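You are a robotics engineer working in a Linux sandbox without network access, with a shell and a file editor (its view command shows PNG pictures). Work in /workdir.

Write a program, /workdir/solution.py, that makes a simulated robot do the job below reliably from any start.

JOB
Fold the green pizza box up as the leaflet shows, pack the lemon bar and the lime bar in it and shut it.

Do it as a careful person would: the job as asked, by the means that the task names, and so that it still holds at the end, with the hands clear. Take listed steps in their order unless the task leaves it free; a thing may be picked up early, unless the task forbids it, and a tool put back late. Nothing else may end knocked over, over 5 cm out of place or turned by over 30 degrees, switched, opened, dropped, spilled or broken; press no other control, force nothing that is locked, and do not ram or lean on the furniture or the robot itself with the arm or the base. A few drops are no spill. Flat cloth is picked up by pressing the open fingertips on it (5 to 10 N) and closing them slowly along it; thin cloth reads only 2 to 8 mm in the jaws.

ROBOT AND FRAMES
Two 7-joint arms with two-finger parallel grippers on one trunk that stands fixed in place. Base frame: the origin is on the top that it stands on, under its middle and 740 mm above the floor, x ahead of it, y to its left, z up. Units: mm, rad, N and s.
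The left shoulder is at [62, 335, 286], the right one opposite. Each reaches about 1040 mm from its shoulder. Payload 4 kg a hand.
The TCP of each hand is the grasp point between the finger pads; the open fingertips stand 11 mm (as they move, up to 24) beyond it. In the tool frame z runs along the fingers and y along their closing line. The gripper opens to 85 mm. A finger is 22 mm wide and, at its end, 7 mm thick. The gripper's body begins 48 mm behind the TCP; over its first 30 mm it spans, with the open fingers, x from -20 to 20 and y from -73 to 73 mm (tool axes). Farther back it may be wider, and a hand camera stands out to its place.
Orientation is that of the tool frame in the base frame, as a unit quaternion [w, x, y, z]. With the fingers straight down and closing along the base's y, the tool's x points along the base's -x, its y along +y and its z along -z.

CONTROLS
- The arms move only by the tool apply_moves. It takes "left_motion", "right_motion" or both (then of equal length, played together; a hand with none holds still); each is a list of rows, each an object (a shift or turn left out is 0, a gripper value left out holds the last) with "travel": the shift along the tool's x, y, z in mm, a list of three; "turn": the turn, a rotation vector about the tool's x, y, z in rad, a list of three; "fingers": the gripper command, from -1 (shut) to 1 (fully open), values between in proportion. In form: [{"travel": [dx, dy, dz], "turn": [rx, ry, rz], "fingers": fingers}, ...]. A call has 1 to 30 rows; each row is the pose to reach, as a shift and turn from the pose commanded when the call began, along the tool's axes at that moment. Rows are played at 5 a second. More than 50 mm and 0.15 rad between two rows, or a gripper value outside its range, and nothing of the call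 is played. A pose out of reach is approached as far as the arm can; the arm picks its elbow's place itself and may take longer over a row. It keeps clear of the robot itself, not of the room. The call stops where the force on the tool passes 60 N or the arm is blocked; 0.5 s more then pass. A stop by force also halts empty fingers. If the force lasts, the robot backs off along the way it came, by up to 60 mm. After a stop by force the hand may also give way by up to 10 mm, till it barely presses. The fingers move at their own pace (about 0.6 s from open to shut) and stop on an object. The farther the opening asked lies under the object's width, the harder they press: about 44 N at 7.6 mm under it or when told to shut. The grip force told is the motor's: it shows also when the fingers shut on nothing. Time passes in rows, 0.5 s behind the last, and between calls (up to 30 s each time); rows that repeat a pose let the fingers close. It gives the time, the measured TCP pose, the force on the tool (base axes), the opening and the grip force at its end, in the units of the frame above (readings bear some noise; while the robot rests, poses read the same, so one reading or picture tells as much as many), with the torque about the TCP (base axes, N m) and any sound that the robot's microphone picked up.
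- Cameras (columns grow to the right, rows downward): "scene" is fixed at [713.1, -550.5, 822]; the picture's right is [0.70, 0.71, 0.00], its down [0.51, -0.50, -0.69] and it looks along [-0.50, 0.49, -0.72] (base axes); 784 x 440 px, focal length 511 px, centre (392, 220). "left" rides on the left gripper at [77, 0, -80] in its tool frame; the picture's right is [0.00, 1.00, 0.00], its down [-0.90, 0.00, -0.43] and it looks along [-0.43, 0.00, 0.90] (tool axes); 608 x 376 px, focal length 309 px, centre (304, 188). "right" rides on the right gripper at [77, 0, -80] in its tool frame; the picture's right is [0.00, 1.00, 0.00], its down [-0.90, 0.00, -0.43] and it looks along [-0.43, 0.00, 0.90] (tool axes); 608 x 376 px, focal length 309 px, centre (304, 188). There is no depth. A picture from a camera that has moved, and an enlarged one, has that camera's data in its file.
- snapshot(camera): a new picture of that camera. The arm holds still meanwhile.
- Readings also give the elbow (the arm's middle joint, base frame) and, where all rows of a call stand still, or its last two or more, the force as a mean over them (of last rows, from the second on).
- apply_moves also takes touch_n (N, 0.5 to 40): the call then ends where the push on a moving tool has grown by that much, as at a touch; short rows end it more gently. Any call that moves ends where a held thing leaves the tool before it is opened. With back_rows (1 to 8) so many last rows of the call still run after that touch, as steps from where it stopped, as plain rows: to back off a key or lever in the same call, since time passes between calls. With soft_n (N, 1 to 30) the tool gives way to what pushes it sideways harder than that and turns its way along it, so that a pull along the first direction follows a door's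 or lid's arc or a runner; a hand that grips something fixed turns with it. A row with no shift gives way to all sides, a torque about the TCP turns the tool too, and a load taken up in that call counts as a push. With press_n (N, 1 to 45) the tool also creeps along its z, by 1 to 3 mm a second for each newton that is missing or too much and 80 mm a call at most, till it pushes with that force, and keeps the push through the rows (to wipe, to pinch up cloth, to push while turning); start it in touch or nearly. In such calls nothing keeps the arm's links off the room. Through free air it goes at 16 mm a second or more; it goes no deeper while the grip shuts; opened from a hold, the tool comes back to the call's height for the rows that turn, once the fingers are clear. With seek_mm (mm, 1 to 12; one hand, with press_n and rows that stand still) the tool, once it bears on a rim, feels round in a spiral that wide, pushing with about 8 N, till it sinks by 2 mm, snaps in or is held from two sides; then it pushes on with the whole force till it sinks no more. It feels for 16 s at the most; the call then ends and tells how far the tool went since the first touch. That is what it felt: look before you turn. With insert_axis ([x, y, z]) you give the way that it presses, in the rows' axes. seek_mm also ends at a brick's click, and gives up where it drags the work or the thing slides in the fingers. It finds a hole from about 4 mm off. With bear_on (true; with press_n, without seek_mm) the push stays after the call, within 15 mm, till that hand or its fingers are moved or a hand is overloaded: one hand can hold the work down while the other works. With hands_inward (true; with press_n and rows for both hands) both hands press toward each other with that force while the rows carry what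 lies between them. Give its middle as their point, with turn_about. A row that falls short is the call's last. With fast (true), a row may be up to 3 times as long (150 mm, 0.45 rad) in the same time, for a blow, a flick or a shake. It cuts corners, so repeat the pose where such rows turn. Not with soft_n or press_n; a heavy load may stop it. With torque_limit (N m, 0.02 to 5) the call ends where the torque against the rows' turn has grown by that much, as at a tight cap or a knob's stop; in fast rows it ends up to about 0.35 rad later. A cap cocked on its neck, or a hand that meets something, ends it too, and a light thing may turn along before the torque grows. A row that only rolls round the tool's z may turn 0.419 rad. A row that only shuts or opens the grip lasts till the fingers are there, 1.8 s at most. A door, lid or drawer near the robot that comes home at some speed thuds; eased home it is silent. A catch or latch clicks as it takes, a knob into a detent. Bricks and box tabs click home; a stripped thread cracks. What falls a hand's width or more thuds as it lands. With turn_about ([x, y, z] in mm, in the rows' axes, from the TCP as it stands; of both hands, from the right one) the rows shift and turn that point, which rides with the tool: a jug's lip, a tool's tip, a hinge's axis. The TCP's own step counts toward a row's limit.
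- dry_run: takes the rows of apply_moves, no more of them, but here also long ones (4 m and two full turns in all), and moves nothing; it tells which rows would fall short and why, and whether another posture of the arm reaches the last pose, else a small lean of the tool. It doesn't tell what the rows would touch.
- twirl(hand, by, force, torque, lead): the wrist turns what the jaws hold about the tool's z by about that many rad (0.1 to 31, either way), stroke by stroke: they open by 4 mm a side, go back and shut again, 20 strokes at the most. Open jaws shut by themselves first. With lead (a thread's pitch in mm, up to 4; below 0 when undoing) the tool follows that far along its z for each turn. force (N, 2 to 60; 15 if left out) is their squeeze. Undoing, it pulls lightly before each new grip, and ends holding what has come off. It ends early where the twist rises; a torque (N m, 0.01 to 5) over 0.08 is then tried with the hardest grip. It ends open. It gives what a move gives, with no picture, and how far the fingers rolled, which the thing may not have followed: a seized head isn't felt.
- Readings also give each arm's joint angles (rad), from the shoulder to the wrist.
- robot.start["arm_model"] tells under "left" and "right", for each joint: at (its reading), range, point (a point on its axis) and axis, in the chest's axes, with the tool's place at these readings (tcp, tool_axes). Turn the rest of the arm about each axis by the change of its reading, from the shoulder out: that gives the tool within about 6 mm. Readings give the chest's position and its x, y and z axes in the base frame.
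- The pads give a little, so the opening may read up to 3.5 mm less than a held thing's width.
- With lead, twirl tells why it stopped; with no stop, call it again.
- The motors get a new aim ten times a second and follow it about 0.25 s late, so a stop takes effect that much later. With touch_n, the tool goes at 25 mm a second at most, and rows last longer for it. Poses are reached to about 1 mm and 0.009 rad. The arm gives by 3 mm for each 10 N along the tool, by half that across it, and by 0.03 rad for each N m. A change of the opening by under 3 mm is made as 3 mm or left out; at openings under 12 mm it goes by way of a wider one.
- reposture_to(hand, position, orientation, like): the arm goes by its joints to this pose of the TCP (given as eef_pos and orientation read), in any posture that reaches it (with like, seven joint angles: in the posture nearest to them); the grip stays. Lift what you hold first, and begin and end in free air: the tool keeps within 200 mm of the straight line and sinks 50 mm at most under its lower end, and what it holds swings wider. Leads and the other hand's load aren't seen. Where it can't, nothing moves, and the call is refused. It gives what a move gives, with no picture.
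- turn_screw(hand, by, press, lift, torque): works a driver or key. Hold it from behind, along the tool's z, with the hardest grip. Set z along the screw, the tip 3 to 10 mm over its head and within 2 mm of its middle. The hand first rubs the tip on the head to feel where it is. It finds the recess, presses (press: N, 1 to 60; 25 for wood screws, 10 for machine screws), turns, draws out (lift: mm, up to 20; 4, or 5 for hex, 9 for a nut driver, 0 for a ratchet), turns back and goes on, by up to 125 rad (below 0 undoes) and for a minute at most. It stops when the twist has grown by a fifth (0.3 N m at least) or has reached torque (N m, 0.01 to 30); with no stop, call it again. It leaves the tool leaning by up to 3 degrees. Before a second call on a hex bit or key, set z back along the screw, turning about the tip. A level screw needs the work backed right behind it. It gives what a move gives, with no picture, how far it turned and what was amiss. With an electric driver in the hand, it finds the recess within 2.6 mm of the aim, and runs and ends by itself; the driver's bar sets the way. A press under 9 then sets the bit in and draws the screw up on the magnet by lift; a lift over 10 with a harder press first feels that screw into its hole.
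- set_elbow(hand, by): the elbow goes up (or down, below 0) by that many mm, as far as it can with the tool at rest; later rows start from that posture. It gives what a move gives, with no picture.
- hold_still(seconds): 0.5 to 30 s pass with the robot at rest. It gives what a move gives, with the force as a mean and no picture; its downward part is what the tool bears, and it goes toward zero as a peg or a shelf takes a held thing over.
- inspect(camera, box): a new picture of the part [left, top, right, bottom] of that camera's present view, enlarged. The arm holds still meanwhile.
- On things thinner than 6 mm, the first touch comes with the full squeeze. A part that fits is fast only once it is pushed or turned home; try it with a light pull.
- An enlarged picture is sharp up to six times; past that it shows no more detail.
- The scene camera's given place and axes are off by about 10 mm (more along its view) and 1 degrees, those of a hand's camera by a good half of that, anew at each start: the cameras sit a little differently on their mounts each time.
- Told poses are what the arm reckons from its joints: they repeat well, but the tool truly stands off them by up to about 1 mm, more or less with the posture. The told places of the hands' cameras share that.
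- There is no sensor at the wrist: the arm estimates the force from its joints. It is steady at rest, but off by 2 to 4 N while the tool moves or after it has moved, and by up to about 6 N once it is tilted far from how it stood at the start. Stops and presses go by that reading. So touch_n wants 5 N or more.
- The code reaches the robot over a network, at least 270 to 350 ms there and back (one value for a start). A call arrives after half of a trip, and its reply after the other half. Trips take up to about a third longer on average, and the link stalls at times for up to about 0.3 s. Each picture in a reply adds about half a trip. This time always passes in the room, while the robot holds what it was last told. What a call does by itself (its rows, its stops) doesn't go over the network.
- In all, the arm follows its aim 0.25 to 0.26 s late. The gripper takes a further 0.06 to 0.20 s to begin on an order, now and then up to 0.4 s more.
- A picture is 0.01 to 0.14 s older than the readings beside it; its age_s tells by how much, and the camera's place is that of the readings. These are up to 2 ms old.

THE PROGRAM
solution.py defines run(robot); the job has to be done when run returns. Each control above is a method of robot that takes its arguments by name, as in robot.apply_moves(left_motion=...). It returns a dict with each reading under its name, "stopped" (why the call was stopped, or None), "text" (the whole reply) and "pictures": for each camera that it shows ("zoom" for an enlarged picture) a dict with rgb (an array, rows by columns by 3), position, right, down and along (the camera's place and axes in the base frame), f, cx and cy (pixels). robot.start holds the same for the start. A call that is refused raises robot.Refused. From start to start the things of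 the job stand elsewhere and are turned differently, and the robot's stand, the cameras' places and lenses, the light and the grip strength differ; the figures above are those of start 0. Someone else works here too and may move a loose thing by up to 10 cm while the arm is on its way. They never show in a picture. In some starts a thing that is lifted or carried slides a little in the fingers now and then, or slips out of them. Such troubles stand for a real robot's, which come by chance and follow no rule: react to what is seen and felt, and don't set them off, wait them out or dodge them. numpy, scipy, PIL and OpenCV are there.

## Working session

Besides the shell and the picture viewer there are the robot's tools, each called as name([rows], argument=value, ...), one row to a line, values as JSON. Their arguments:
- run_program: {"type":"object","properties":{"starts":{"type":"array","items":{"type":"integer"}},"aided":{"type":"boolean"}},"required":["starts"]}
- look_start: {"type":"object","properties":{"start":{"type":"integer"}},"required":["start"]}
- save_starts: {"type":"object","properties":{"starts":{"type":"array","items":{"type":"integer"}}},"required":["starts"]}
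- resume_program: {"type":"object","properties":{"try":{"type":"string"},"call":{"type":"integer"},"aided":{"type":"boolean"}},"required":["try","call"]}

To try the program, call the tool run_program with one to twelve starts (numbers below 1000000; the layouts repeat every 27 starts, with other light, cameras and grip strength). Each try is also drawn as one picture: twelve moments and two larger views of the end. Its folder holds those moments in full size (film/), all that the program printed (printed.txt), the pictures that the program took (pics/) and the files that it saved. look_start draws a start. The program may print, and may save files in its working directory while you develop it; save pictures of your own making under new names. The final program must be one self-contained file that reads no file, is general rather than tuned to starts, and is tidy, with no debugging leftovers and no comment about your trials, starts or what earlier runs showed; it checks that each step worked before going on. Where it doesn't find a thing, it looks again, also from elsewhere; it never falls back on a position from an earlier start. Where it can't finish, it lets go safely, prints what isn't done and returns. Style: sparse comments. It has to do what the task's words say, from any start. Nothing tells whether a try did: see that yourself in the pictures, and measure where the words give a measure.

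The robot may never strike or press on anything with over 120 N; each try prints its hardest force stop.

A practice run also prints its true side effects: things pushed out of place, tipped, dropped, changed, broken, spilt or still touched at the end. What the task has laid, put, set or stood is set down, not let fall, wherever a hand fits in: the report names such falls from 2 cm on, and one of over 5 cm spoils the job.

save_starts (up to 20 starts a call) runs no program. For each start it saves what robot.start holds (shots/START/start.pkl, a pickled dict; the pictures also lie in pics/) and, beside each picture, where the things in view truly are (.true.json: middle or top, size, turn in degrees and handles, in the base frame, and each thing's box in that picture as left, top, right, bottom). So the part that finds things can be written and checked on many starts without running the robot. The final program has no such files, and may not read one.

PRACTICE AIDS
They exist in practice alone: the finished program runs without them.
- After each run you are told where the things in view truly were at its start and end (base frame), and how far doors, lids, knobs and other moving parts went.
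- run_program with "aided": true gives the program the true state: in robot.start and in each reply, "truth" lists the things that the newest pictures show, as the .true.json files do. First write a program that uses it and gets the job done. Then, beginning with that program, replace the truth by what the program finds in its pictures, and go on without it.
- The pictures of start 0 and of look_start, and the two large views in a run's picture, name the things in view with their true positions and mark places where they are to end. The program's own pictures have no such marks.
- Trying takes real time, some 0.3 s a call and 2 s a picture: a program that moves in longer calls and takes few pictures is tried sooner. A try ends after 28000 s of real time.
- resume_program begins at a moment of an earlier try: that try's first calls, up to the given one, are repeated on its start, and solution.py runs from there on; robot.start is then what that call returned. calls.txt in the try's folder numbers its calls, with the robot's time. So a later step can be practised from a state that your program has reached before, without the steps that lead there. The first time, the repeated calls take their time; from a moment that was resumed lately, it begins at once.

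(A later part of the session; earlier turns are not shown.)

View /workdir/runs/092_start124/film.png

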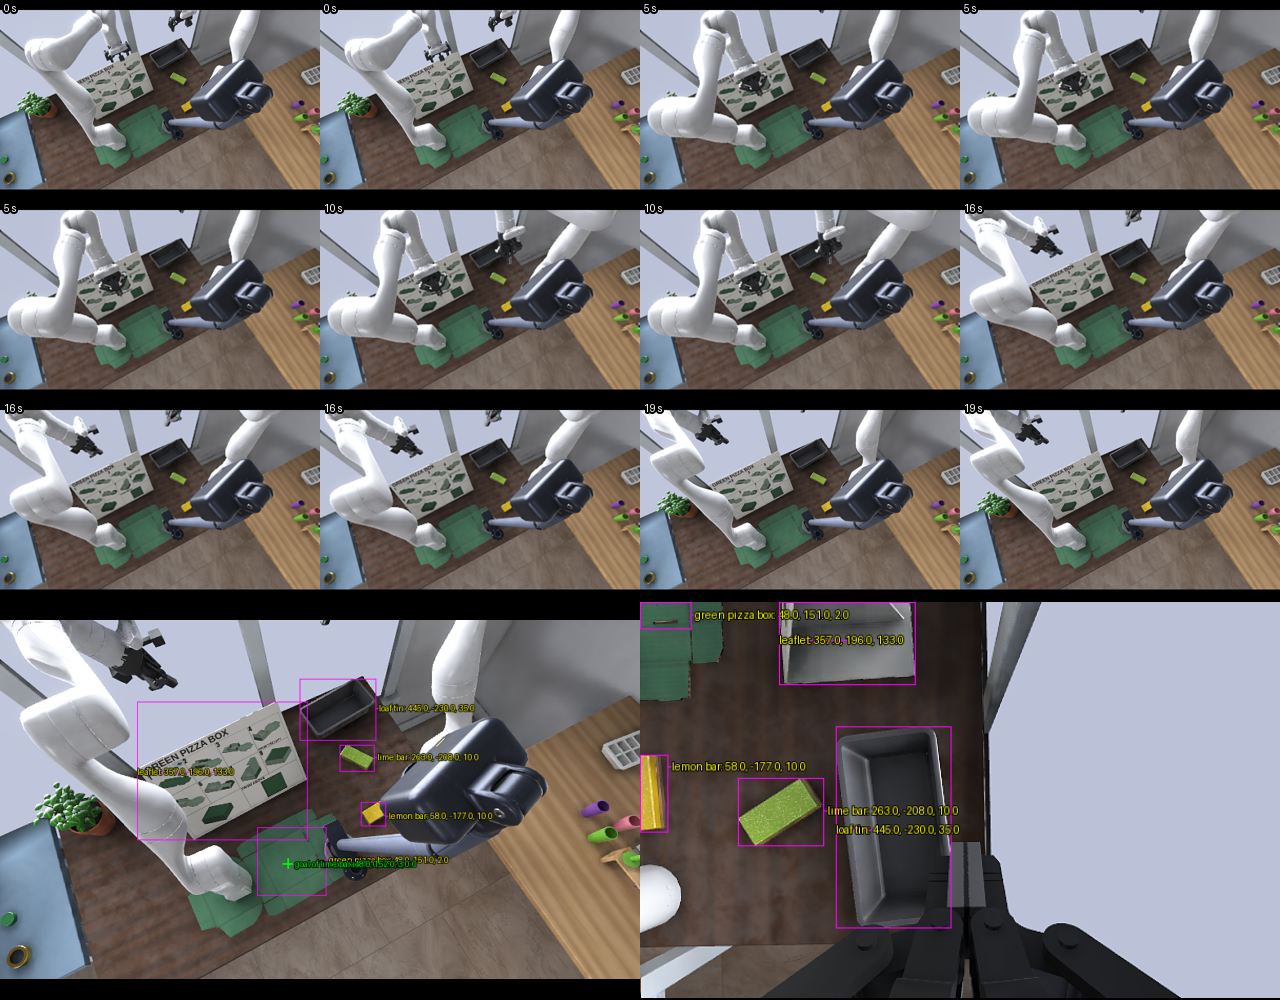

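```bash
cd /workdir && wc -l src/*.py && cat src/f_pilot.py
```

```text
   304 src/a_geom.py
   389 src/b_vision.py
   124 src/c_arms.py
   416 src/d_jobs.py
   178 src/e_plan.py
   249 src/f_pilot.py
   412 src/g_job.py
  2072 total


# ---------------------------------------------------------------- finding ways through the room

def polar(hand, pose):
    """Bearing and distance of the wrist from the shoulder, height, roll and lean: moves in these keep the joints in range."""
    _, wrist, roll, _ = arm_shape(hand, pose.p, pose.R)
    d = wrist - shoulder(hand)
    return np.r_[angle_of(d[0], d[1]), norm(d[:2]), pose.p[2], roll, stance(pose.R)[1]]


def polar_course(hand, corners):
    """Places and orientations of the rows that lead through polar corners."""
    course = []
    for a, b in zip(corners, corners[1:]):
        d, out = b - a, max(a[1], b[1]) + 120
        swing = np.radians(abs(d[0])) * out + abs(d[1]) + np.radians(norm(d[4:])) * WRIST
        n = int(np.ceil(max(np.hypot(swing, d[2]) / 44, (abs(d[0] + d[3]) + norm(d[4:])) / 7.6)))
        course += [a + d * k / n for k in range(1, n + 1)]
    course = np.array(course or corners[-1:])
    R = tool(course[:, 0] + course[:, 3], course[:, 4:])
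    return np.c_[shoulder(hand)[:2] + toward(course[:, 0], course[:, 1]).T + WRIST * R[:, :2, 2], course[:, 2]], R


def sweep(hand, a, b):
    return [Pose(p, R, b.w) for p, R in zip(*polar_course(hand, [polar(hand, a), polar(hand, b)]))]


def arrays(poses):
    return np.array([q.p for q in poses]), np.array([q.R for q in poses]), max(q.w for q in poses)


def bodies(hand, poses):
    return body(hand, *arrays(poses))


def perches(room, hand):
    """Poses well above the table from which a hand can look on or keep out of the way."""
    bearing, out, z, roll = np.mgrid[-108:109:12, 130:500:60, 240:331:90, -135:136:45].reshape(4, -1)
    p, R = np.c_[shoulder(hand)[:2] + toward(bearing, out).T, z], tool(bearing + roll)
    balls, radii, slack, _ = body(hand, p, R, 0)
    usable = (slack > 25) & ((room.gap(balls) - radii).min(1) > 30)
    return p[usable], R[usable], balls[usable], radii


class Flight:
    """A search for the legs that take the hands to their goals one at a time. A state gives each hand's polar place."""

    def __init__(self, pilot, start, goals, free, berth=0):
        self.pilot, self.movers, self.berth, self.chance = pilot, sorted({*goals, *free}), berth, np.random.default_rng(1)
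        ends = start, {**start, **goals}
        self.w = {h: max(end[h].w for end in ends) for h in HANDS}
        self.start, self.end = ({h: tuple(polar(h, end[h])) for h in HANDS} for end in ends)
        self.funnels = {h: [(end[h].p, np.maximum([[-30], [-150]], self.gaps(h, *arrays([end[h]])[:2], state) - 3))
                            for end, state in zip(ends, (self.start, self.end))] for h in HANDS}

    def body(self, hand, p, R):
        balls, radii, slack, _ = body(hand, p, R, self.w[hand])
        load = self.pilot.load.get(hand, np.zeros((0, 3)))
        return np.concatenate([balls, p[:, None] + load @ R.swapaxes(1, 2)], 1), np.r_[radii, np.zeros(len(load))], slack

    def gaps(self, hand, p, R, state):
        """Room between the arm and the things, and between the arms, at each pose; none where the joints can't take it."""
        balls, radii, slack = self.body(hand, p, R)
        other, sizes, _ = self.body(OTHER[hand], *polar_course(OTHER[hand], np.array([state[OTHER[hand]]])))
        apart = ball_gap(balls, radii + (8 + self.berth / 2) * (radii > 50), other, sizes + (8 + self.berth / 2) * (sizes > 50)) - 6
        gap = np.minimum(self.pilot.room.gap(balls), self.pilot.things.query(balls, distance_upper_bound=110)[0]) - radii
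        return np.array([np.where(slack > -4, gap.min(1), -99), apart])

    def leg(self, hand, state, goal, lifts):
        best, loaded = (np.inf, None), hand in self.pilot.load
        for lift in (None, *lifts):
            corners = np.array([state[hand], state[hand], goal, goal])
            corners[1:3, 2] = corners[1:3, 2] if lift is None else corners[:, 2].max() + lift
            p, R = polar_course(hand, corners)
            cost = 0.08 * len(p) + 0.3 * cramped(hand, p, R).sum() + loaded * p[:, 2].max() / 80
            if cost < best[0]:
                gaps = self.gaps(hand, p, R, state)
                least = np.min([np.minimum(6, gap + norm(p - end) / [[20], [8]]) for end, gap in self.funnels[hand]], 0)
                cost += (np.clip(1 - gaps.min(0) / (16 if loaded else 35), 0, 1) ** 2).sum() if (gaps > least).all() else np.inf
                best = min(best, (cost, (hand, p, R)), key=first)
        return best

    def legs(self, a, b, lifts=()):
        options = []
        for order in itertools.permutations(h for h in HANDS if a[h] != b[h]):
            state, total, legs = dict(a), 0, []
            for hand in order:
                cost, leg = self.leg(hand, state, b[hand], lifts) if total < np.inf else (total, None)
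                state[hand], total, legs = b[hand], total + cost, legs + [leg]
            options.append((total, legs))
        return min(options, key=first)

    def wander(self, state):
        hand = self.chance.choice(self.movers)
        corners = np.array([self.start[hand], self.end[hand], state[hand]])
        via = corners[self.chance.integers(3, size=6), range(6)] + self.chance.normal(0, [22, 110, 0, 25, 3, 3])
        via[2] = self.chance.choice([90, 120, 160, 200] if hand in self.pilot.load else [HOVER, HOVER, 240, 330, 400])
        return {**state, hand: tuple(via)}

    def search(self):
        """Tries the direct courses; if they are blocked or tight, grows chains of random states from both ends."""
        best, trees = self.legs(self.start, self.end, (0, 30, 60, 110, 180)), ([[self.start]], [[self.end]])
        for k in range(1500):
            if best[0] < 7 + k / 25:
                break
            grown, other = trees[k % 2], trees[1 - k % 2]
            chain = min((grown[i] for i in self.chance.integers(len(grown), size=2)), key=len)
            chain = chain + [self.wander(chain[-1])]
            if self.legs(*chain[-2:])[0] < np.inf:
                grown.append(chain)
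                for far in (other[0], other[self.chance.integers(len(other))]):
                    if self.legs(chain[-1], far[-1])[0] < np.inf:
                        states = (chain + far[::-1])[::-1 if k % 2 else 1]
                        costs, legs = zip(*map(self.legs, states, states[1:]))
                        best = min(best, (sum(costs), sum(legs, [])), key=first)
        if best[0] == np.inf:
            raise NoWay("there is no clear way for the hands")
        return best[1]


class Pilot:
    """Moves the hands between the things; load holds the points of a carried bar in the tool frame."""

    def __init__(self, arms, room):
        self.arms, self.room, self.things, self.load = arms, room, None, {}
        self.perches = {h: perches(room, h) for h in HANDS}

    def perch(self, hand, sight=None, busy=(), elsewhere=False):
        """A pose near the present one, or elsewhere, that sees the points of sight and is clear of the other hand's busy poses."""
        p, R, balls, radii = self.perches[hand]
        now = self.arms.aim[hand]
        roll = arm_shape(hand, p, R)[2] - arm_shape(hand, now.p, now.R)[2]
        cost = (norm(p - now.p) + 3 * abs(roll)) / 2500 + 0.8 * cramped(hand, p, R) + np.maximum(-SIDE[hand] * p[:, 1], 0) / 200
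        cost += elsewhere * 1.5 * np.exp(-(norm(p - now.p) + 2 * abs(roll)) / 150)
        if sight is None:
            cost += abs(SIDE[hand] * p[:, 1] - 520) / 300 + abs(p[:, 0] - 380) / 600 - p[:, 2] / 600
        else:
            seen = ((sight - p[:, None]) @ R - LENS) @ turn([0, -LENS_TILT, 0])
            up, across = seen[..., 0] / seen[..., 2], seen[..., 1] / seen[..., 2]
            cost += p[:, 2] / 900 - 2 * ((abs(across) < 0.92) & (up < 0.57) & (up > -0.15)).mean(1)
        other, best = bodies(OTHER[hand], busy)[:2] if busy else None, (np.inf, 0)
        for k in np.argsort(cost):
            if cost[k] > best[0]:
                break
            best = min(best, (cost[k] + (3 * strain(ball_gap(balls[k], radii, *other).min() - 10, 70) if busy else 0), k))
        if best[0] == np.inf:
            raise NoWay("one hand finds no place clear of the other")
        return Pose(p[best[1]], R[best[1]], now.w if hand in self.load else 0)

    def bring(self, goals, free=HANDS):
        """Takes the hands to their goals; free hands may be sent out of the way, or aside to be untwisted."""
        self.fly(goals, free)
        twisted = [h for h in goals if h in free and self.arms.twisted(h)]
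        if twisted:
            self.fly({h: self.perch(h) for h in free}, free)
            for h in twisted:
                self.arms.reposture(h, self.arms.aim[h])
            self.fly(goals, free)

    def fly(self, goals, free):
        """The elbows stray on the way; where the robot finds the arms too close, they are given a wider berth."""
        for berth in (0, 25, 50, 75):
            if self.follow(Flight(self, self.arms.aim, goals, free, berth).search(), goals):
                return
        raise NoWay("the arms are in each other's way")

    def follow(self, legs, goals):
        widths = {h: q.w for h, q in {**self.arms.aim, **goals}.items()}
        legs = [(h, [Pose(*row, widths[h]) for row in zip(p, R)]) for h, p, R in legs]
        while legs:
            batch = dict([legs.pop(0)])
            if legs and legs[0][0] not in batch and self.apart(dict([*batch.items(), legs[0]])):
                batch.update([legs.pop(0)])
            if not self.arms.reaches(batch):
                self.mend_elbows(15)
                if not self.arms.reaches(batch):
                    return False
            self.arms.must(batch, 48, carrying=bool(self.load))
            self.mend_elbows(80)
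        self.arms.settle(goals)
        return True

    def mend_elbows(self, slack):
        for hand in HANDS:
            if hand not in self.load:
                self.arms.mend_elbow(hand, slack)

    @staticmethod
    def apart(rows):
        left, right = (bodies(h, evened(rows)[h]) for h in HANDS)
        gaps = ball_gap(*left[:2], *right[:2])
        return gaps.min() > min(45, gaps[0] - 3, gaps[-1] - 3)


class Hand:
    """One hand in its part of a step; it takes and gives poses in the box's frame."""

    def __init__(self, arms, name, way, spot, confirm_box):
        self.arms, self.name, self.at, self.spot, self.confirm_box = arms, name, way.at, spot, confirm_box

    def placed(self, poses):
        return [q.placed(self.spot) for q in poses]

    def go(self, step, *poses):
        self.arms.must({self.name: self.placed(poses)}, step)

    def together(self, other, step, poses, other_poses):
        self.arms.must({self.name: self.placed(poses), other.name: self.placed(other_poses)}, step)

    def touch(self, force, step, *poses):
        """Whether the hand met that force on its way."""
        return self.arms.play({self.name: between([self.arms.aim[self.name], *self.placed(poses)], step)}, touch_n=force) is not None

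    def pose(self):
        p, R, w = self.arms.pose(self.name)
        return Pose(unplace(p, self.spot), yaw(-self.spot[2]) @ R, self.arms.aim[self.name].w)

    def force(self):
        return self.arms.force(self.name) @ yaw(self.spot[2])

    def ease_onto(self, pose, depth):
        rows = between([self.arms.aim[self.name], *self.placed([pose.raised(7)])], 28)
        self.arms.must({self.name: rows + between(self.placed([pose.raised(7), pose.raised(-depth)]), 6)}, 30)

    def hold(self, force):
        self.ease_onto(self.at, 6)
        self.arms.bear_on(self.name, force)
        self.confirm_box()

    def feel_table(self, at):
        """The height to ask for so that the fingertip just clears the table, felt on the card."""
        self.ease_onto(at(CARD), 4.5)
        return self.pose().p[2] - at(CARD - 0.4).p[2] + 0.2

    def push(self, at, force):
        """How deep to aim for that force."""
        idle, outward, depth = self.force(), at(0).p - at(1).p, 7.0
        for _ in range(4):
            self.go(6, at(depth))
            lack = force - (self.force() - idle) @ outward
            depth += np.clip(lack / 1.5, 0, 6)
            if lack < 3:
                break
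        return depth

    def pinch(self):
        self.go(25, self.at)
        self.arms.grip(self.name, 1)
```

```bash
cd /workdir && cat src/c_arms.py
```

```text
# ---------------------------------------------------------------- moving the arms

def evened(rows):
    n = max(map(len, rows.values()))
    return {h: r + r[-1:] * (n - len(r)) for h, r in rows.items()}


class Arms:
    def __init__(self, robot):
        self.robot, self.last = robot, robot.start
        self.aim = {h: self.pose(h) for h in HANDS}
        self.heard = ""

    def pose(self, hand):
        w, x, y, z = self.last[hand + "_orientation"]
        return Pose(np.array(self.last[hand + "_eef_pos"], float), Rotation.from_quat([x, y, z, w]).as_matrix(), min(85, self.width(hand)))

    def width(self, hand):
        return self.last[hand + "_gripper_width"]

    def force(self, hand):
        return np.array(self.last[hand + "_contact_force"], float)

    def settle(self, hands):
        for h in hands:
            self.aim[h] = self.pose(h).opened(self.aim[h].w)

    def take(self, reply):
        self.last = reply
        self.heard += " ".join(line for line in reply["text"].split("\n") if line.startswith("heard"))

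    def motion(self, rows):
        def row(a, b):
            return {"travel": ((b.p - a.p) @ a.R).tolist(), "turn": np.radians(turn_of(a.R.T @ b.R)).tolist(),
                    "fingers": float(np.clip(b.w / 42.5 - 1, -1, 1))}
        return {h + "_motion": [row(self.aim[h], q) for q in r[:30]] for h, r in rows.items()}

    def reaches(self, rows):
        rows = {h: r[::-(len(r) // 30 + 1)][::-1] for h, r in evened(rows).items()}
        return "short by" not in self.robot.dry_run(**self.motion(rows))["text"]

    def play(self, rows, carrying=False, **options):
        """Plays rows of poses; gives why it stopped early, or None."""
        rows = evened(rows)
        left = max(map(len, rows.values()))
        for _ in range(left // 30 + 12):
            self.take(self.robot.apply_moves(**self.motion(rows), **options))
            why = self.last["stopped"]
            row = re.search(r"row (\d+)", why or "")
            done = int(row.group(1)) if row else min(30, left)
            for h, r in rows.items():
                self.aim[h] = r[done - 1]
            if "out of reach" in self.last["text"]:
                self.settle(rows)
                raise Trouble("a pose was out of reach")
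            lead = dict.fromkeys(rows, [])
            if why:
                self.settle(HANDS)
                if "held thing" not in why or carrying:
                    return why
                lead = evened({h: between([self.aim[h], r[done - 1]], 30) for h, r in rows.items()})
            rows = {h: lead[h] + r[done:] for h, r in rows.items()}
            left = max(map(len, rows.values()))
            if not left:
                return None
        return "stopped too often"

    def must(self, ways, step=30, carrying=False):
        """Straight lines through each hand's poses, at step mm a row."""
        why = self.play({h: between([self.aim[h], *way], step) for h, way in ways.items()}, carrying)
        if why:
            raise Trouble(why)

    def rise(self, hands, height):
        if hands:
            self.must({h: [self.aim[h].raised(max(height - self.aim[h].p[2], 20))] for h in hands}, 35)
            self.settle(hands)

    def grip(self, hand, w):
        self.play({hand: [self.aim[hand].opened(w)] * 3})

    def squeeze(self, hand, width):
        """Closes on something soft just enough to lift it, since a deeper stroke dents it; tells whether it is held."""
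        for depth, enough in (4.5, 1.1), (5.5, 0.7):
            self.grip(hand, width + 3)
            self.grip(hand, width - depth)
            if self.holds(hand, enough):
                return True
        return False

    def holds(self, hand, force=0.45):
        readings = []
        for _ in range(3):
            self.wait(0.5)
            readings.append(self.last[hand + "_gripper_force"])
        return np.mean(readings) > force

    def bear_on(self, hand, force):
        down = (-UP @ self.aim[hand].R).tolist()
        self.play({hand: [self.aim[hand]] * 5}, press_n=force, bear_on=True, insert_axis=down)
        self.settle([hand])

    def wait(self, seconds):
        self.take(self.robot.hold_still(seconds=seconds))

    def reposture(self, hand, pose):
        x, y, z, w = Rotation.from_matrix(pose.R).as_quat().tolist()
        self.take(self.robot.reposture_to(hand=hand, position=pose.p.tolist(), orientation=[w, x, y, z],
                                          like=joints_for(hand, pose).tolist()))
        self.aim[hand] = pose.opened(self.aim[hand].w)
        if self.last["stopped"]:
            self.settle(HANDS)
            raise Trouble(self.last["stopped"])

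    def twisted(self, hand):
        stray = wrap(np.degrees(self.last[hand + "_joint angles"] - joints_for(hand, self.aim[hand])))
        return abs(stray[2]) > 62 or abs(stray[4]) > 100

    def mend_elbow(self, hand, slack):
        if norm(arm_shape(hand, *self.aim[hand][:2])[0] - self.last[hand + "_elbow"]) > slack:
            self.take(self.robot.set_elbow(hand=hand, by=300))
            self.settle([hand])
```

```bash
cd /workdir && cat src/g_job.py
```

```text
# ---------------------------------------------------------------- the job

BARS = ("lemon", "lime")
SURVEYS = ([((140, 180, 500), 180), ((400, 150, 520), -90), ((545, 200, 475), -90), ((330, 200, 460), 0), ((250, 430, 480), 90)],
           [((200, 600, 500), 90), ((480, 380, 500), 0), ((480, 150, 480), 0), ((230, 150, 560), -90)])
FAR_OFF = np.full((1, 3), 1e4)
HALF_TURNS = np.array([[0, 0, 0], [0, 0, 180.0]])


def low_points(shapes, ways, spots):
    """Where the box and the hands come down to a bar's height."""
    points = [box_points(shape, 20) for shape in shapes]
    for way in ways:
        centres, radii = balls_of(between(way.poses, 20))
        low = centres[..., 2] - radii < BAR[2] + 8
        points += [centres[low] + np.outer((low * radii)[low], [*toward(a, 1), 0]) for a in range(0, 360, 90)]
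    points = np.vstack(points)
    return place_all(points[points[:, 2] < 45] * [1, 1, 0], np.array(spots)).reshape(-1, 3)


class Job:
    """left: the steps still to do; bars: the spots of those not yet packed; unchecked: the step whose outcome is to be looked at."""

    def __init__(self, robot):
        self.arms, self.mounts, self.order = Arms(robot), Mounts(), stages()
        self.left, self.tries = frozenset(itertools.chain(*self.order)), collections.Counter()
        self.spot, self.angles, self.bars, self.packed, self.sought = None, {}, {}, [], set()
        self.pilot, self.unchecked, self.roles, self.cut_off = None, None, {}, []

    def work(self):
        self.survey()
        for _ in range(100):
            try:
                if self.unchecked:
                    self.review()
                if not self.left:
                    return
                self.advance()
            except (Trouble, self.arms.robot.Refused) as trouble:
                self.recover(trouble)

    def recover(self, trouble):
        self.tries["mishaps"] += 1
        if self.tries["mishaps"] > 25 or isinstance(trouble, DeadEnd):
            raise trouble
        self.shun(1)
        self.unchecked = self.unchecked or Step()

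    def shun(self, cost):
        for hand, way in self.roles.items():
            self.room.shunned[hand, id(way.at)] += cost

    def review(self):
        step = self.unchecked
        self.let_go()
        self.look(step)
        if step.done(self.angles):
            self.left -= {step}
        else:
            self.shun(0.4)
            if self.tries[step] == 2:
                self.plan.ruled_out.append((step, self.spot))
            if step.falls_back(self.angles):
                self.left |= {earlier for before, stage in zip(self.order, self.order[1:]) if step in stage for earlier in before}
        for slot, name in itertools.product([s for s in self.left if isinstance(s, Pack)], list(self.bars)):
            if name in self.bars and slot.holds(self.spot, self.bars[name]) and self.angles.get("back", 0) > 25:
                self.packed.append(unplace(place(bar_points(8), self.bars.pop(name)), self.spot))
                self.left -= {slot}
        self.unchecked, self.roles = None, {}

    def advance(self):
        """Does the best next thing; margins are cut only where nothing else is left."""
        for leeway in (0, 5, 10, 15):
            self.room.leeway = leeway
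            for _, step, station, roles in self.plan.choices(self.left, self.spot, self.bars.values(), bool(self.walls())):
                try:
                    if station is None:
                        return self.pack(step) if isinstance(step, Pack) else self.do(step, roles)
                    drag = self.find_drag(station)
                    if drag:
                        return self.drag(*drag)
                except NoRoom:
                    self.plan.ruled_out.append((step, self.spot if station is None else station))
                    raise
        raise DeadEnd("the hands can't get at the box for " + self.plan.pending(self.left)[0].name)

    # ---- looking

    def shoot(self, hands=HANDS):
        balls = robot_balls(self.arms.last, {h: self.arms.pose(h) for h in HANDS})
        return [View(self.arms.robot.snapshot(camera=h)["pictures"][h], h, self.mounts.errors[HANDS.index(h)], balls) for h in hands]

    def survey(self):
        arms, views, tops = self.arms, [], {}
        for h, q in arms.aim.items():
            ups = [q.opened(0).raised(d) for d in range(0, max(1, int(410 - q.p[2])), 10)]
            tops[h] = [ups[0]] + [u for u in ups if arm_shape(h, u.p, u.R @ yaw(180))[3] > 20][-1:]
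        with contextlib.suppress(Trouble):
            arms.must(tops, 45)
        for tour in SURVEYS * 2:
            for point, heading in tour:
                poses = {h: lens_at(np.multiply(point, [1, SIDE[h], 1]), heading * SIDE[h]) for h in HANDS}
                if views:
                    arms.must({h: sweep(h, arms.aim[h], poses[h]) for h in HANDS}, 45)
                else:
                    for h in sorted(HANDS, key=lambda h: SIDE[h] * arms.aim[h].p[1]):
                        arms.reposture(h, poses[h])
                views = views[-10:] + self.shoot()
            if self.make_out(views):
                self.plan, self.pilot = Plan(self.room, self.spot, self.order), Pilot(arms, self.room)
                self.plan.reckon(self.bars.values())
                return self.note_things()
        raise DeadEnd("the flat box and both bars were not found")

    def make_out(self, views):
        spot = find_blank(views)
        if spot is None:
            return False
        fit = fit_box(views, self.mounts, spot, {}, reaches=(12, 12, 8, 5, 3, 2))
        self.spot = np.r_[fit.spot[:2], wrap(fit.spot[2] - 90) + 90]
        self.bars = {name: find_bar(views, name, (self.spot, {})) for name in BARS}
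        if fit.share < 0.5 or any(bar is None for bar in self.bars.values()):
            return False
        self.mounts.learn(fit)
        self.room = Room(views, self.spot, list(self.bars.values()))
        return True

    def note_things(self, without=None, shapes=()):
        box = np.vstack([box_points(shape, 8) for shape in shapes or [self.angles]] + self.packed)
        bars = [place(bar_points(8), spot) for name, spot in self.bars.items() if name != without]
        self.pilot.things = cKDTree(np.vstack([place(box, self.spot), *bars]))

    def stand_back(self, sight, elsewhere):
        goals = {}
        for hand in sorted(HANDS, key=lambda h: -SIDE[h] * sight[:, 1].mean()):
            goals[hand] = self.pilot.perch(hand, sight, list(goals.values()), elsewhere)
        self.pilot.bring(goals)

    def look(self, step=Step()):
        """Finds the box and the bars again, from other places too if need be; after a step also the hinges that it bent."""
        guesses = [{**self.angles, **outcome} for outcome in (step.result, *step.relapses) if outcome] + [self.angles]
        self.note_things(shapes=guesses)
        for attempt in range(step.seen_from_afar, 5):
            if attempt:
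                self.stand_back(place(box_points(guesses[0], 50), self.spot), attempt > 1)
            views = self.shoot()
            fit = study(views, self.mounts, self.spot, guesses, step.watch)
            if attempt and fit.share < 0.5:
                fit = study(views, self.mounts, search_box(views, self.spot, guesses[0]), guesses, step.watch if attempt < 3 else HINGES)
            if fit.share > 0.5 and fit.doubt < 4 and all(fit.blur[name] < 4 for name in step.watch):
                break
        if fit.share < 0.35 or fit.doubt > 6:
            raise Trouble("the box can't be made out")
        if fit.share > 0.6:
            self.mounts.learn(fit)
        self.spot, self.angles = fit.spot, fit.angles
        self.note_things()
        self.find_bars(views)

    def find_bars(self, views):
        box = self.spot, self.angles
        for attempt in range(5):
            for name, old in self.bars.items():
                spot = find_bar(views, name, box, old if attempt < 3 else None)
                if spot is None:
                    if max(in_sight(v, place(bar_points(), old), *box).mean() for v in views) > 0.9:
                        self.sought.add(name)
                elif name in self.sought or norm(spot[:2] - old[:2]) > 22:
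                    self.bars[name] = np.r_[spot[:2], old[2] + wrap(spot[2] - old[2], 180)]
                    self.sought.discard(name)
            if not self.sought:
                self.plan.reckon(self.bars.values())
                return self.note_things()
            self.stand_back(place(bar_points(40) * [2, 4, 1], self.bars[min(self.sought)]), attempt > 0)
            views = self.shoot()
        raise DeadEnd(f"the {min(self.sought)} bar is not to be found lying flat")

    def confirm_box(self):
        fit = fit_box(self.shoot(), self.mounts, self.spot, self.angles, reaches=(10, 6, 3))
        if self.tries[self.unchecked] < 3 and (fit.share < 0.3 or fit.doubt < 4 and moved(fit.spot, self.spot) > 9):
            raise Trouble("the box has been moved")

    # ---- folding and shifting

    def approach(self, roles, spot, busy):
        """Hovers for the ways, which are given at spot; tells whether everything still lies as it did."""
        self.roles, before = roles, [self.spot, *self.bars.values()]
        goals = {h: way.poses[0].placed(spot) for h, way in roles.items()}
        for hand in [h for h in HANDS if h not in roles]:
            goals[hand] = self.pilot.perch(hand, place(box_points(self.angles, 60), self.spot), [*goals.values(), *busy])
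        self.pilot.bring(goals)
        self.look()
        if max(map(moved, before, [self.spot, *self.bars.values()])) > 10:
            return False
        if any(norm(self.arms.aim[h].p - q.p) > 10 for h, q in goals.items()):
            self.pilot.bring(goals)
        return True

    def do(self, step, roles):
        if self.tries[step] > 4:
            raise DeadEnd(step.name + " does not work")
        if self.make_room(low_points(step.shapes, roles.values(), [self.spot])):
            return
        if self.approach(roles, self.spot, [q.placed(self.spot) for way in roles.values() for q in way.poses]):
            if not self.arms.reaches({h: [q.placed(self.spot) for q in way.poses] for h, way in roles.items()}):
                raise Trouble("a pose would be out of reach")
            self.unchecked = step
            self.tries[step] += 1
            hands = [Hand(self.arms, h, way, self.spot, self.confirm_box) for h, way in roles.items()]
            step.perform(self.angles, self.tries[step] - 1, *hands)

    def walls(self):
        if self.angles.get("lid", 0) > 20:
            return []
        front = ["front"] if self.angles.get("front", 0) > 80 else []
        return front + [side for side in SIDES if abs(self.angles.get(side, 0) - 90) < 9 and not self.packed]

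    def find_drag(self, station):
        """Hand, way and the box's spots on a clear course to the station, or None."""
        options, box = [], cKDTree(box_points(self.angles, 8))
        for (cost, spots), wall, hand in itertools.product(drag_courses(self.room, self.angles, self.spot, station), self.walls(), HANDS):
            for way in pinches(wall):
                centres, radii = balls_of(way.poses)
                rolls = arm_shape(hand, place_all(way.at.p, spots), yaw(spots[:, 2]) @ way.at.R)[2]
                if np.ptp(rolls) < 180 and (box.query(centres[:, 6:])[0] - radii[6:]).min() > 2:
                    options.append((cost + way_cost(self.room, hand, way, spots).max(), hand, way, spots))
        cost, *drag = min(options, key=first, default=[np.inf])
        return drag if cost < np.inf else None

    def drag(self, hand, way, spots):
        grip = way.at.opened(1).raised(1)
        if self.make_room(low_points([self.angles], [way], spots), low_points([self.angles], [], [self.spot])):
            return
        if self.approach({hand: way}, self.spot, [grip.placed(spot) for spot in [*spots[::3], spots[-1]]]):
            self.unchecked = Step()
            Hand(self.arms, hand, way, self.spot, self.confirm_box).pinch()
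            spots = spots + np.linspace(self.spot - spots[0], 0, len(spots))
            try:
                self.arms.must({hand: [grip.placed(spot) for spot in spots]}, 20)
            finally:
                self.spot = spots[norm(place_all(grip.p, spots) - self.arms.pose(hand).p).argmin()]

    # ---- the bars

    def make_room(self, points, present=FAR_OFF):
        """Puts a bar aside that the points come close to, and closer than the present ones are; tells whether there was one."""
        for name, spot in self.bars.items():
            if bar_gap(points, spot).min() < np.clip(bar_gap(present, spot).min() - 3, 1, 14):
                if not self.park(name, points):
                    raise NoRoom(f"the {name} bar is in the way")
                return True
        return False

    def outlook(self):
        """What the steps to come will sweep, and where the box will lie for each bar that is packed."""
        left, spot, shape, swept, packing = self.left, self.spot, self.angles, [FAR_OFF], []
        while any(isinstance(step, Pack) for step in left):
            choices = self.plan.choices(left, spot, self.bars.values(), left != self.left or bool(self.walls()))
            if not choices:
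                break
            _, step, station, roles = choices[0]
            if station is not None:
                swept.append(low_points([shape], [], np.linspace(spot, station, 6)))
                spot = station
            swept.append(low_points(step.shapes, roles.values(), [spot]))
            packing += [(step, spot)] if isinstance(step, Pack) else []
            left, shape = left - {step}, step.shapes[-1]
        return np.vstack(swept), packing

    def grip_costs(self, spots, floor=0.0):
        """For each hand and each way to hold a bar: the cost for each of the spots, as it is and turned by half a turn."""
        spots, costs = (spots[:, None] + HALF_TURNS).reshape(-1, 3), {}
        for i, way in enumerate(BAR_GRIPS):
            way = way._replace(poses=[q.raised(floor) for q in way.poses])
            crowding = grip_strain(self.pilot.things, way.poses[1], spots)
            for hand in HANDS:
                costs[hand, i] = (way_cost(self.room, hand, way, spots) + crowding).reshape(-1, 2)
        return costs

    def pick_costs(self, name):
        self.note_things(without=name)
        return {key: cost[0] for key, cost in self.grip_costs(self.bars[name][None], bar_floor(self.bars[name], self.spot)).items()}

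    def slot_costs(self, step, box):
        return {(hand, i): np.array([way_cost(self.room, hand, way, box[None])[0] for way in ways])
                for hand in HANDS for i, ways in enumerate(step.ways)}

    def park(self, name, points, for_packing=False):
        """Sets a bar down clear of the points, if it can be where it may stay till it is packed; tells whether it found a place."""
        swept, packing = self.outlook()
        picks = self.pick_costs(name)
        spots = np.mgrid[-60:500:20, -600:780:20, 0:180:30].reshape(3, -1).T.astype(float)
        spots = spots[self.room.support(spots) > 45]
        outline = place_all(bar_points(25) * [1, 1, 0], spots)
        gap = np.minimum(*(tree.query(outline, distance_upper_bound=60)[0] for tree in (cKDTree(points), self.pilot.things)))
        gap = np.minimum.reduce([gap - 24, self.room.gap(outline) - 16, self.room.support(outline) - 16]).min(1)
        spots, outline, gap = spots[gap > 0], outline[gap > 0], gap[gap > 0]
        puts = self.grip_costs(spots)
        cost = np.interp(cKDTree(swept).query(outline, distance_upper_bound=60)[0].min(1), [20, 45], [4, 0])
        cost += strain(gap, 20) + strain(self.room.gap(spots * [1, 1, 0]), 170) + norm(spots[:, :2] - self.bars[name][:2]) / 130
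        cost += sum(5.0 * (norm(spots[:, :2] - place) < 160) for place in self.cut_off)
        for step, box in packing[:1] if for_packing else packing:
            onward = np.min([puts[key].min(1) + slot.min() for key, slot in self.slot_costs(step, box).items()], 0)
            cost += onward if for_packing else np.minimum(onward, 8) / len(packing)
        totals = {key: cost + picks[key].min() + puts[key].min(1) for key in puts}
        key = min(totals, key=lambda key: totals[key].min(initial=np.inf))
        if totals[key].min(initial=np.inf) < np.inf:
            k = totals[key].argmin()
            self.carry(name, *key, picks[key].argmin(), lambda: spots[k] + HALF_TURNS[puts[key][k].argmin()], 0)
            return True

    def pack(self, step):
        puts, options = self.slot_costs(step, self.spot), []
        for name, spot in self.bars.items():
            order = norm(step.spot(self.spot)[:2] - spot[:2]) / 400
            options += [(pick.min() + puts[key].min() + order, name, key, pick.argmin()) for key, pick in self.pick_costs(name).items()]
        cost, name, key, k = min(options, key=first)
        self.tries[step] += 1
        if self.tries[step] > 9:
            raise DeadEnd(step.name + " does not work")
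        if cost < np.inf:
            self.carry(name, *key, k, lambda: step.spot(self.spot) + HALF_TURNS[puts[key].argmin()], CARD)
        elif not any(self.park(name, low_points(step.shapes, [], [self.spot]), True) for name in list(self.bars)):
            raise NoRoom("no hand can take a bar to the box")

    def carry(self, name, hand, i, k, goal, floor):
        """Carries a bar low over the table and sets it down; goal gives the spot."""
        arms, way = self.arms, BAR_GRIPS[i]
        source = lambda: self.bars[name] + HALF_TURNS[k]
        self.note_things()
        self.sought.add(name)
        if not self.approach({hand: way}, source(), [q.placed(spot) for spot in (source(), goal()) for q in way.poses]):
            return
        grip, put = way.at.raised(bar_floor(source(), self.spot)), way.at.raised(floor).placed(goal())
        load, above = (np.r_[bar_points(18), bar_points(18) * [1, 1, 0]] - way.at.p) @ way.at.R, put.raised(64 if floor else 18)
        legs = self.route(name, hand, load, grip.raised(18).placed(source()), above)
        self.unchecked = Step()
        self.sought.add(name)
        arms.must({hand: [grip.raised(36).placed(source())]}, 30)
        seen = find_bar(self.shoot([hand]), name, (self.spot, self.angles), source())
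        if seen is None and self.tries[name] < 2 or seen is not None and moved(seen, source()) > 12:
            self.tries[name] += 1
            return
        pick = grip.placed(source())
        arms.play({hand: between([arms.aim[hand], pick], 6)}, touch_n=6)
        if arms.aim[hand].p[2] > pick.p[2] + 4 or not arms.squeeze(hand, BAR[1]):
            raise Trouble(f"the {name} bar was missed")
        width = arms.aim[hand].w
        self.note_things(without=name)
        self.pilot.load, self.held = {hand: load}, (name, hand, pick.opened(width))
        arms.must({hand: [arms.aim[hand].raised(18)]}, 10, carrying=True)
        if not self.pilot.follow(legs, {hand: above.opened(width)}):
            self.pilot.fly({hand: above.opened(width)}, HANDS)
        self.set_down(put.opened(width))

    def route(self, name, hand, load, start, goal):
        """The legs for carrying a bar, found before it is touched."""
        self.note_things(without=name)
        self.pilot.load = {hand: load}
        try:
            return Flight(self.pilot, {**self.arms.aim, hand: start.opened(BAR[1])}, {hand: goal.opened(BAR[1])}, HANDS).search()
        except NoWay:
            self.cut_off.append(goal.p[:2])
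            raise
        finally:
            self.pilot.load = {}

    def set_down(self, pose):
        arms, (name, hand, _) = self.arms, self.held
        arms.must({hand: [pose.raised(16)]}, 15, carrying=True)
        arms.play({hand: between([arms.aim[hand], pose], 4)}, carrying=True, touch_n=6)
        self.release()

    def release(self):
        name, hand, _ = self.held
        p, R, _ = self.arms.pose(hand)
        self.bars[name], self.pilot.load = np.r_[p[:2], angle_of(R[1, 1], -R[0, 1])], {}
        self.arms.grip(hand, 54)

    def let_go(self):
        """Sets down what is held, and lifts the hands off the work."""
        arms = self.arms
        if self.pilot and self.pilot.load:
            _, hand, pick = self.held
            with contextlib.suppress(Trouble):
                if arms.holds(hand):
                    self.pilot.bring({hand: pick.raised(18)}, free=[OTHER[hand]])
                    self.set_down(pick)
            if self.pilot.load:
                self.release()
        for h in HANDS:
            if 0 < arms.aim[h].w < 30 or 30 < arms.aim[h].w < 54:
                arms.grip(h, 30 if arms.aim[h].w < 30 else 54)
        for hands in HANDS, HANDS[:1], HANDS[1:]:
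            with contextlib.suppress(Trouble):
                arms.rise([h for h in hands if arms.aim[h].p[2] < HOVER - 20], HOVER)


def run(robot):
    job = Job(robot)
    try:
        job.work()
    except (Trouble, robot.Refused) as trouble:
        print("Stopped:", trouble)
    with contextlib.suppress(Trouble, robot.Refused):
        job.let_go()
    if job.left:
        print("Not done:", ", ".join(dict.fromkeys(step.name for stage in job.order for step in stage if step in job.left)))
    else:
        print("The box is folded, holds both bars and is shut.")
```

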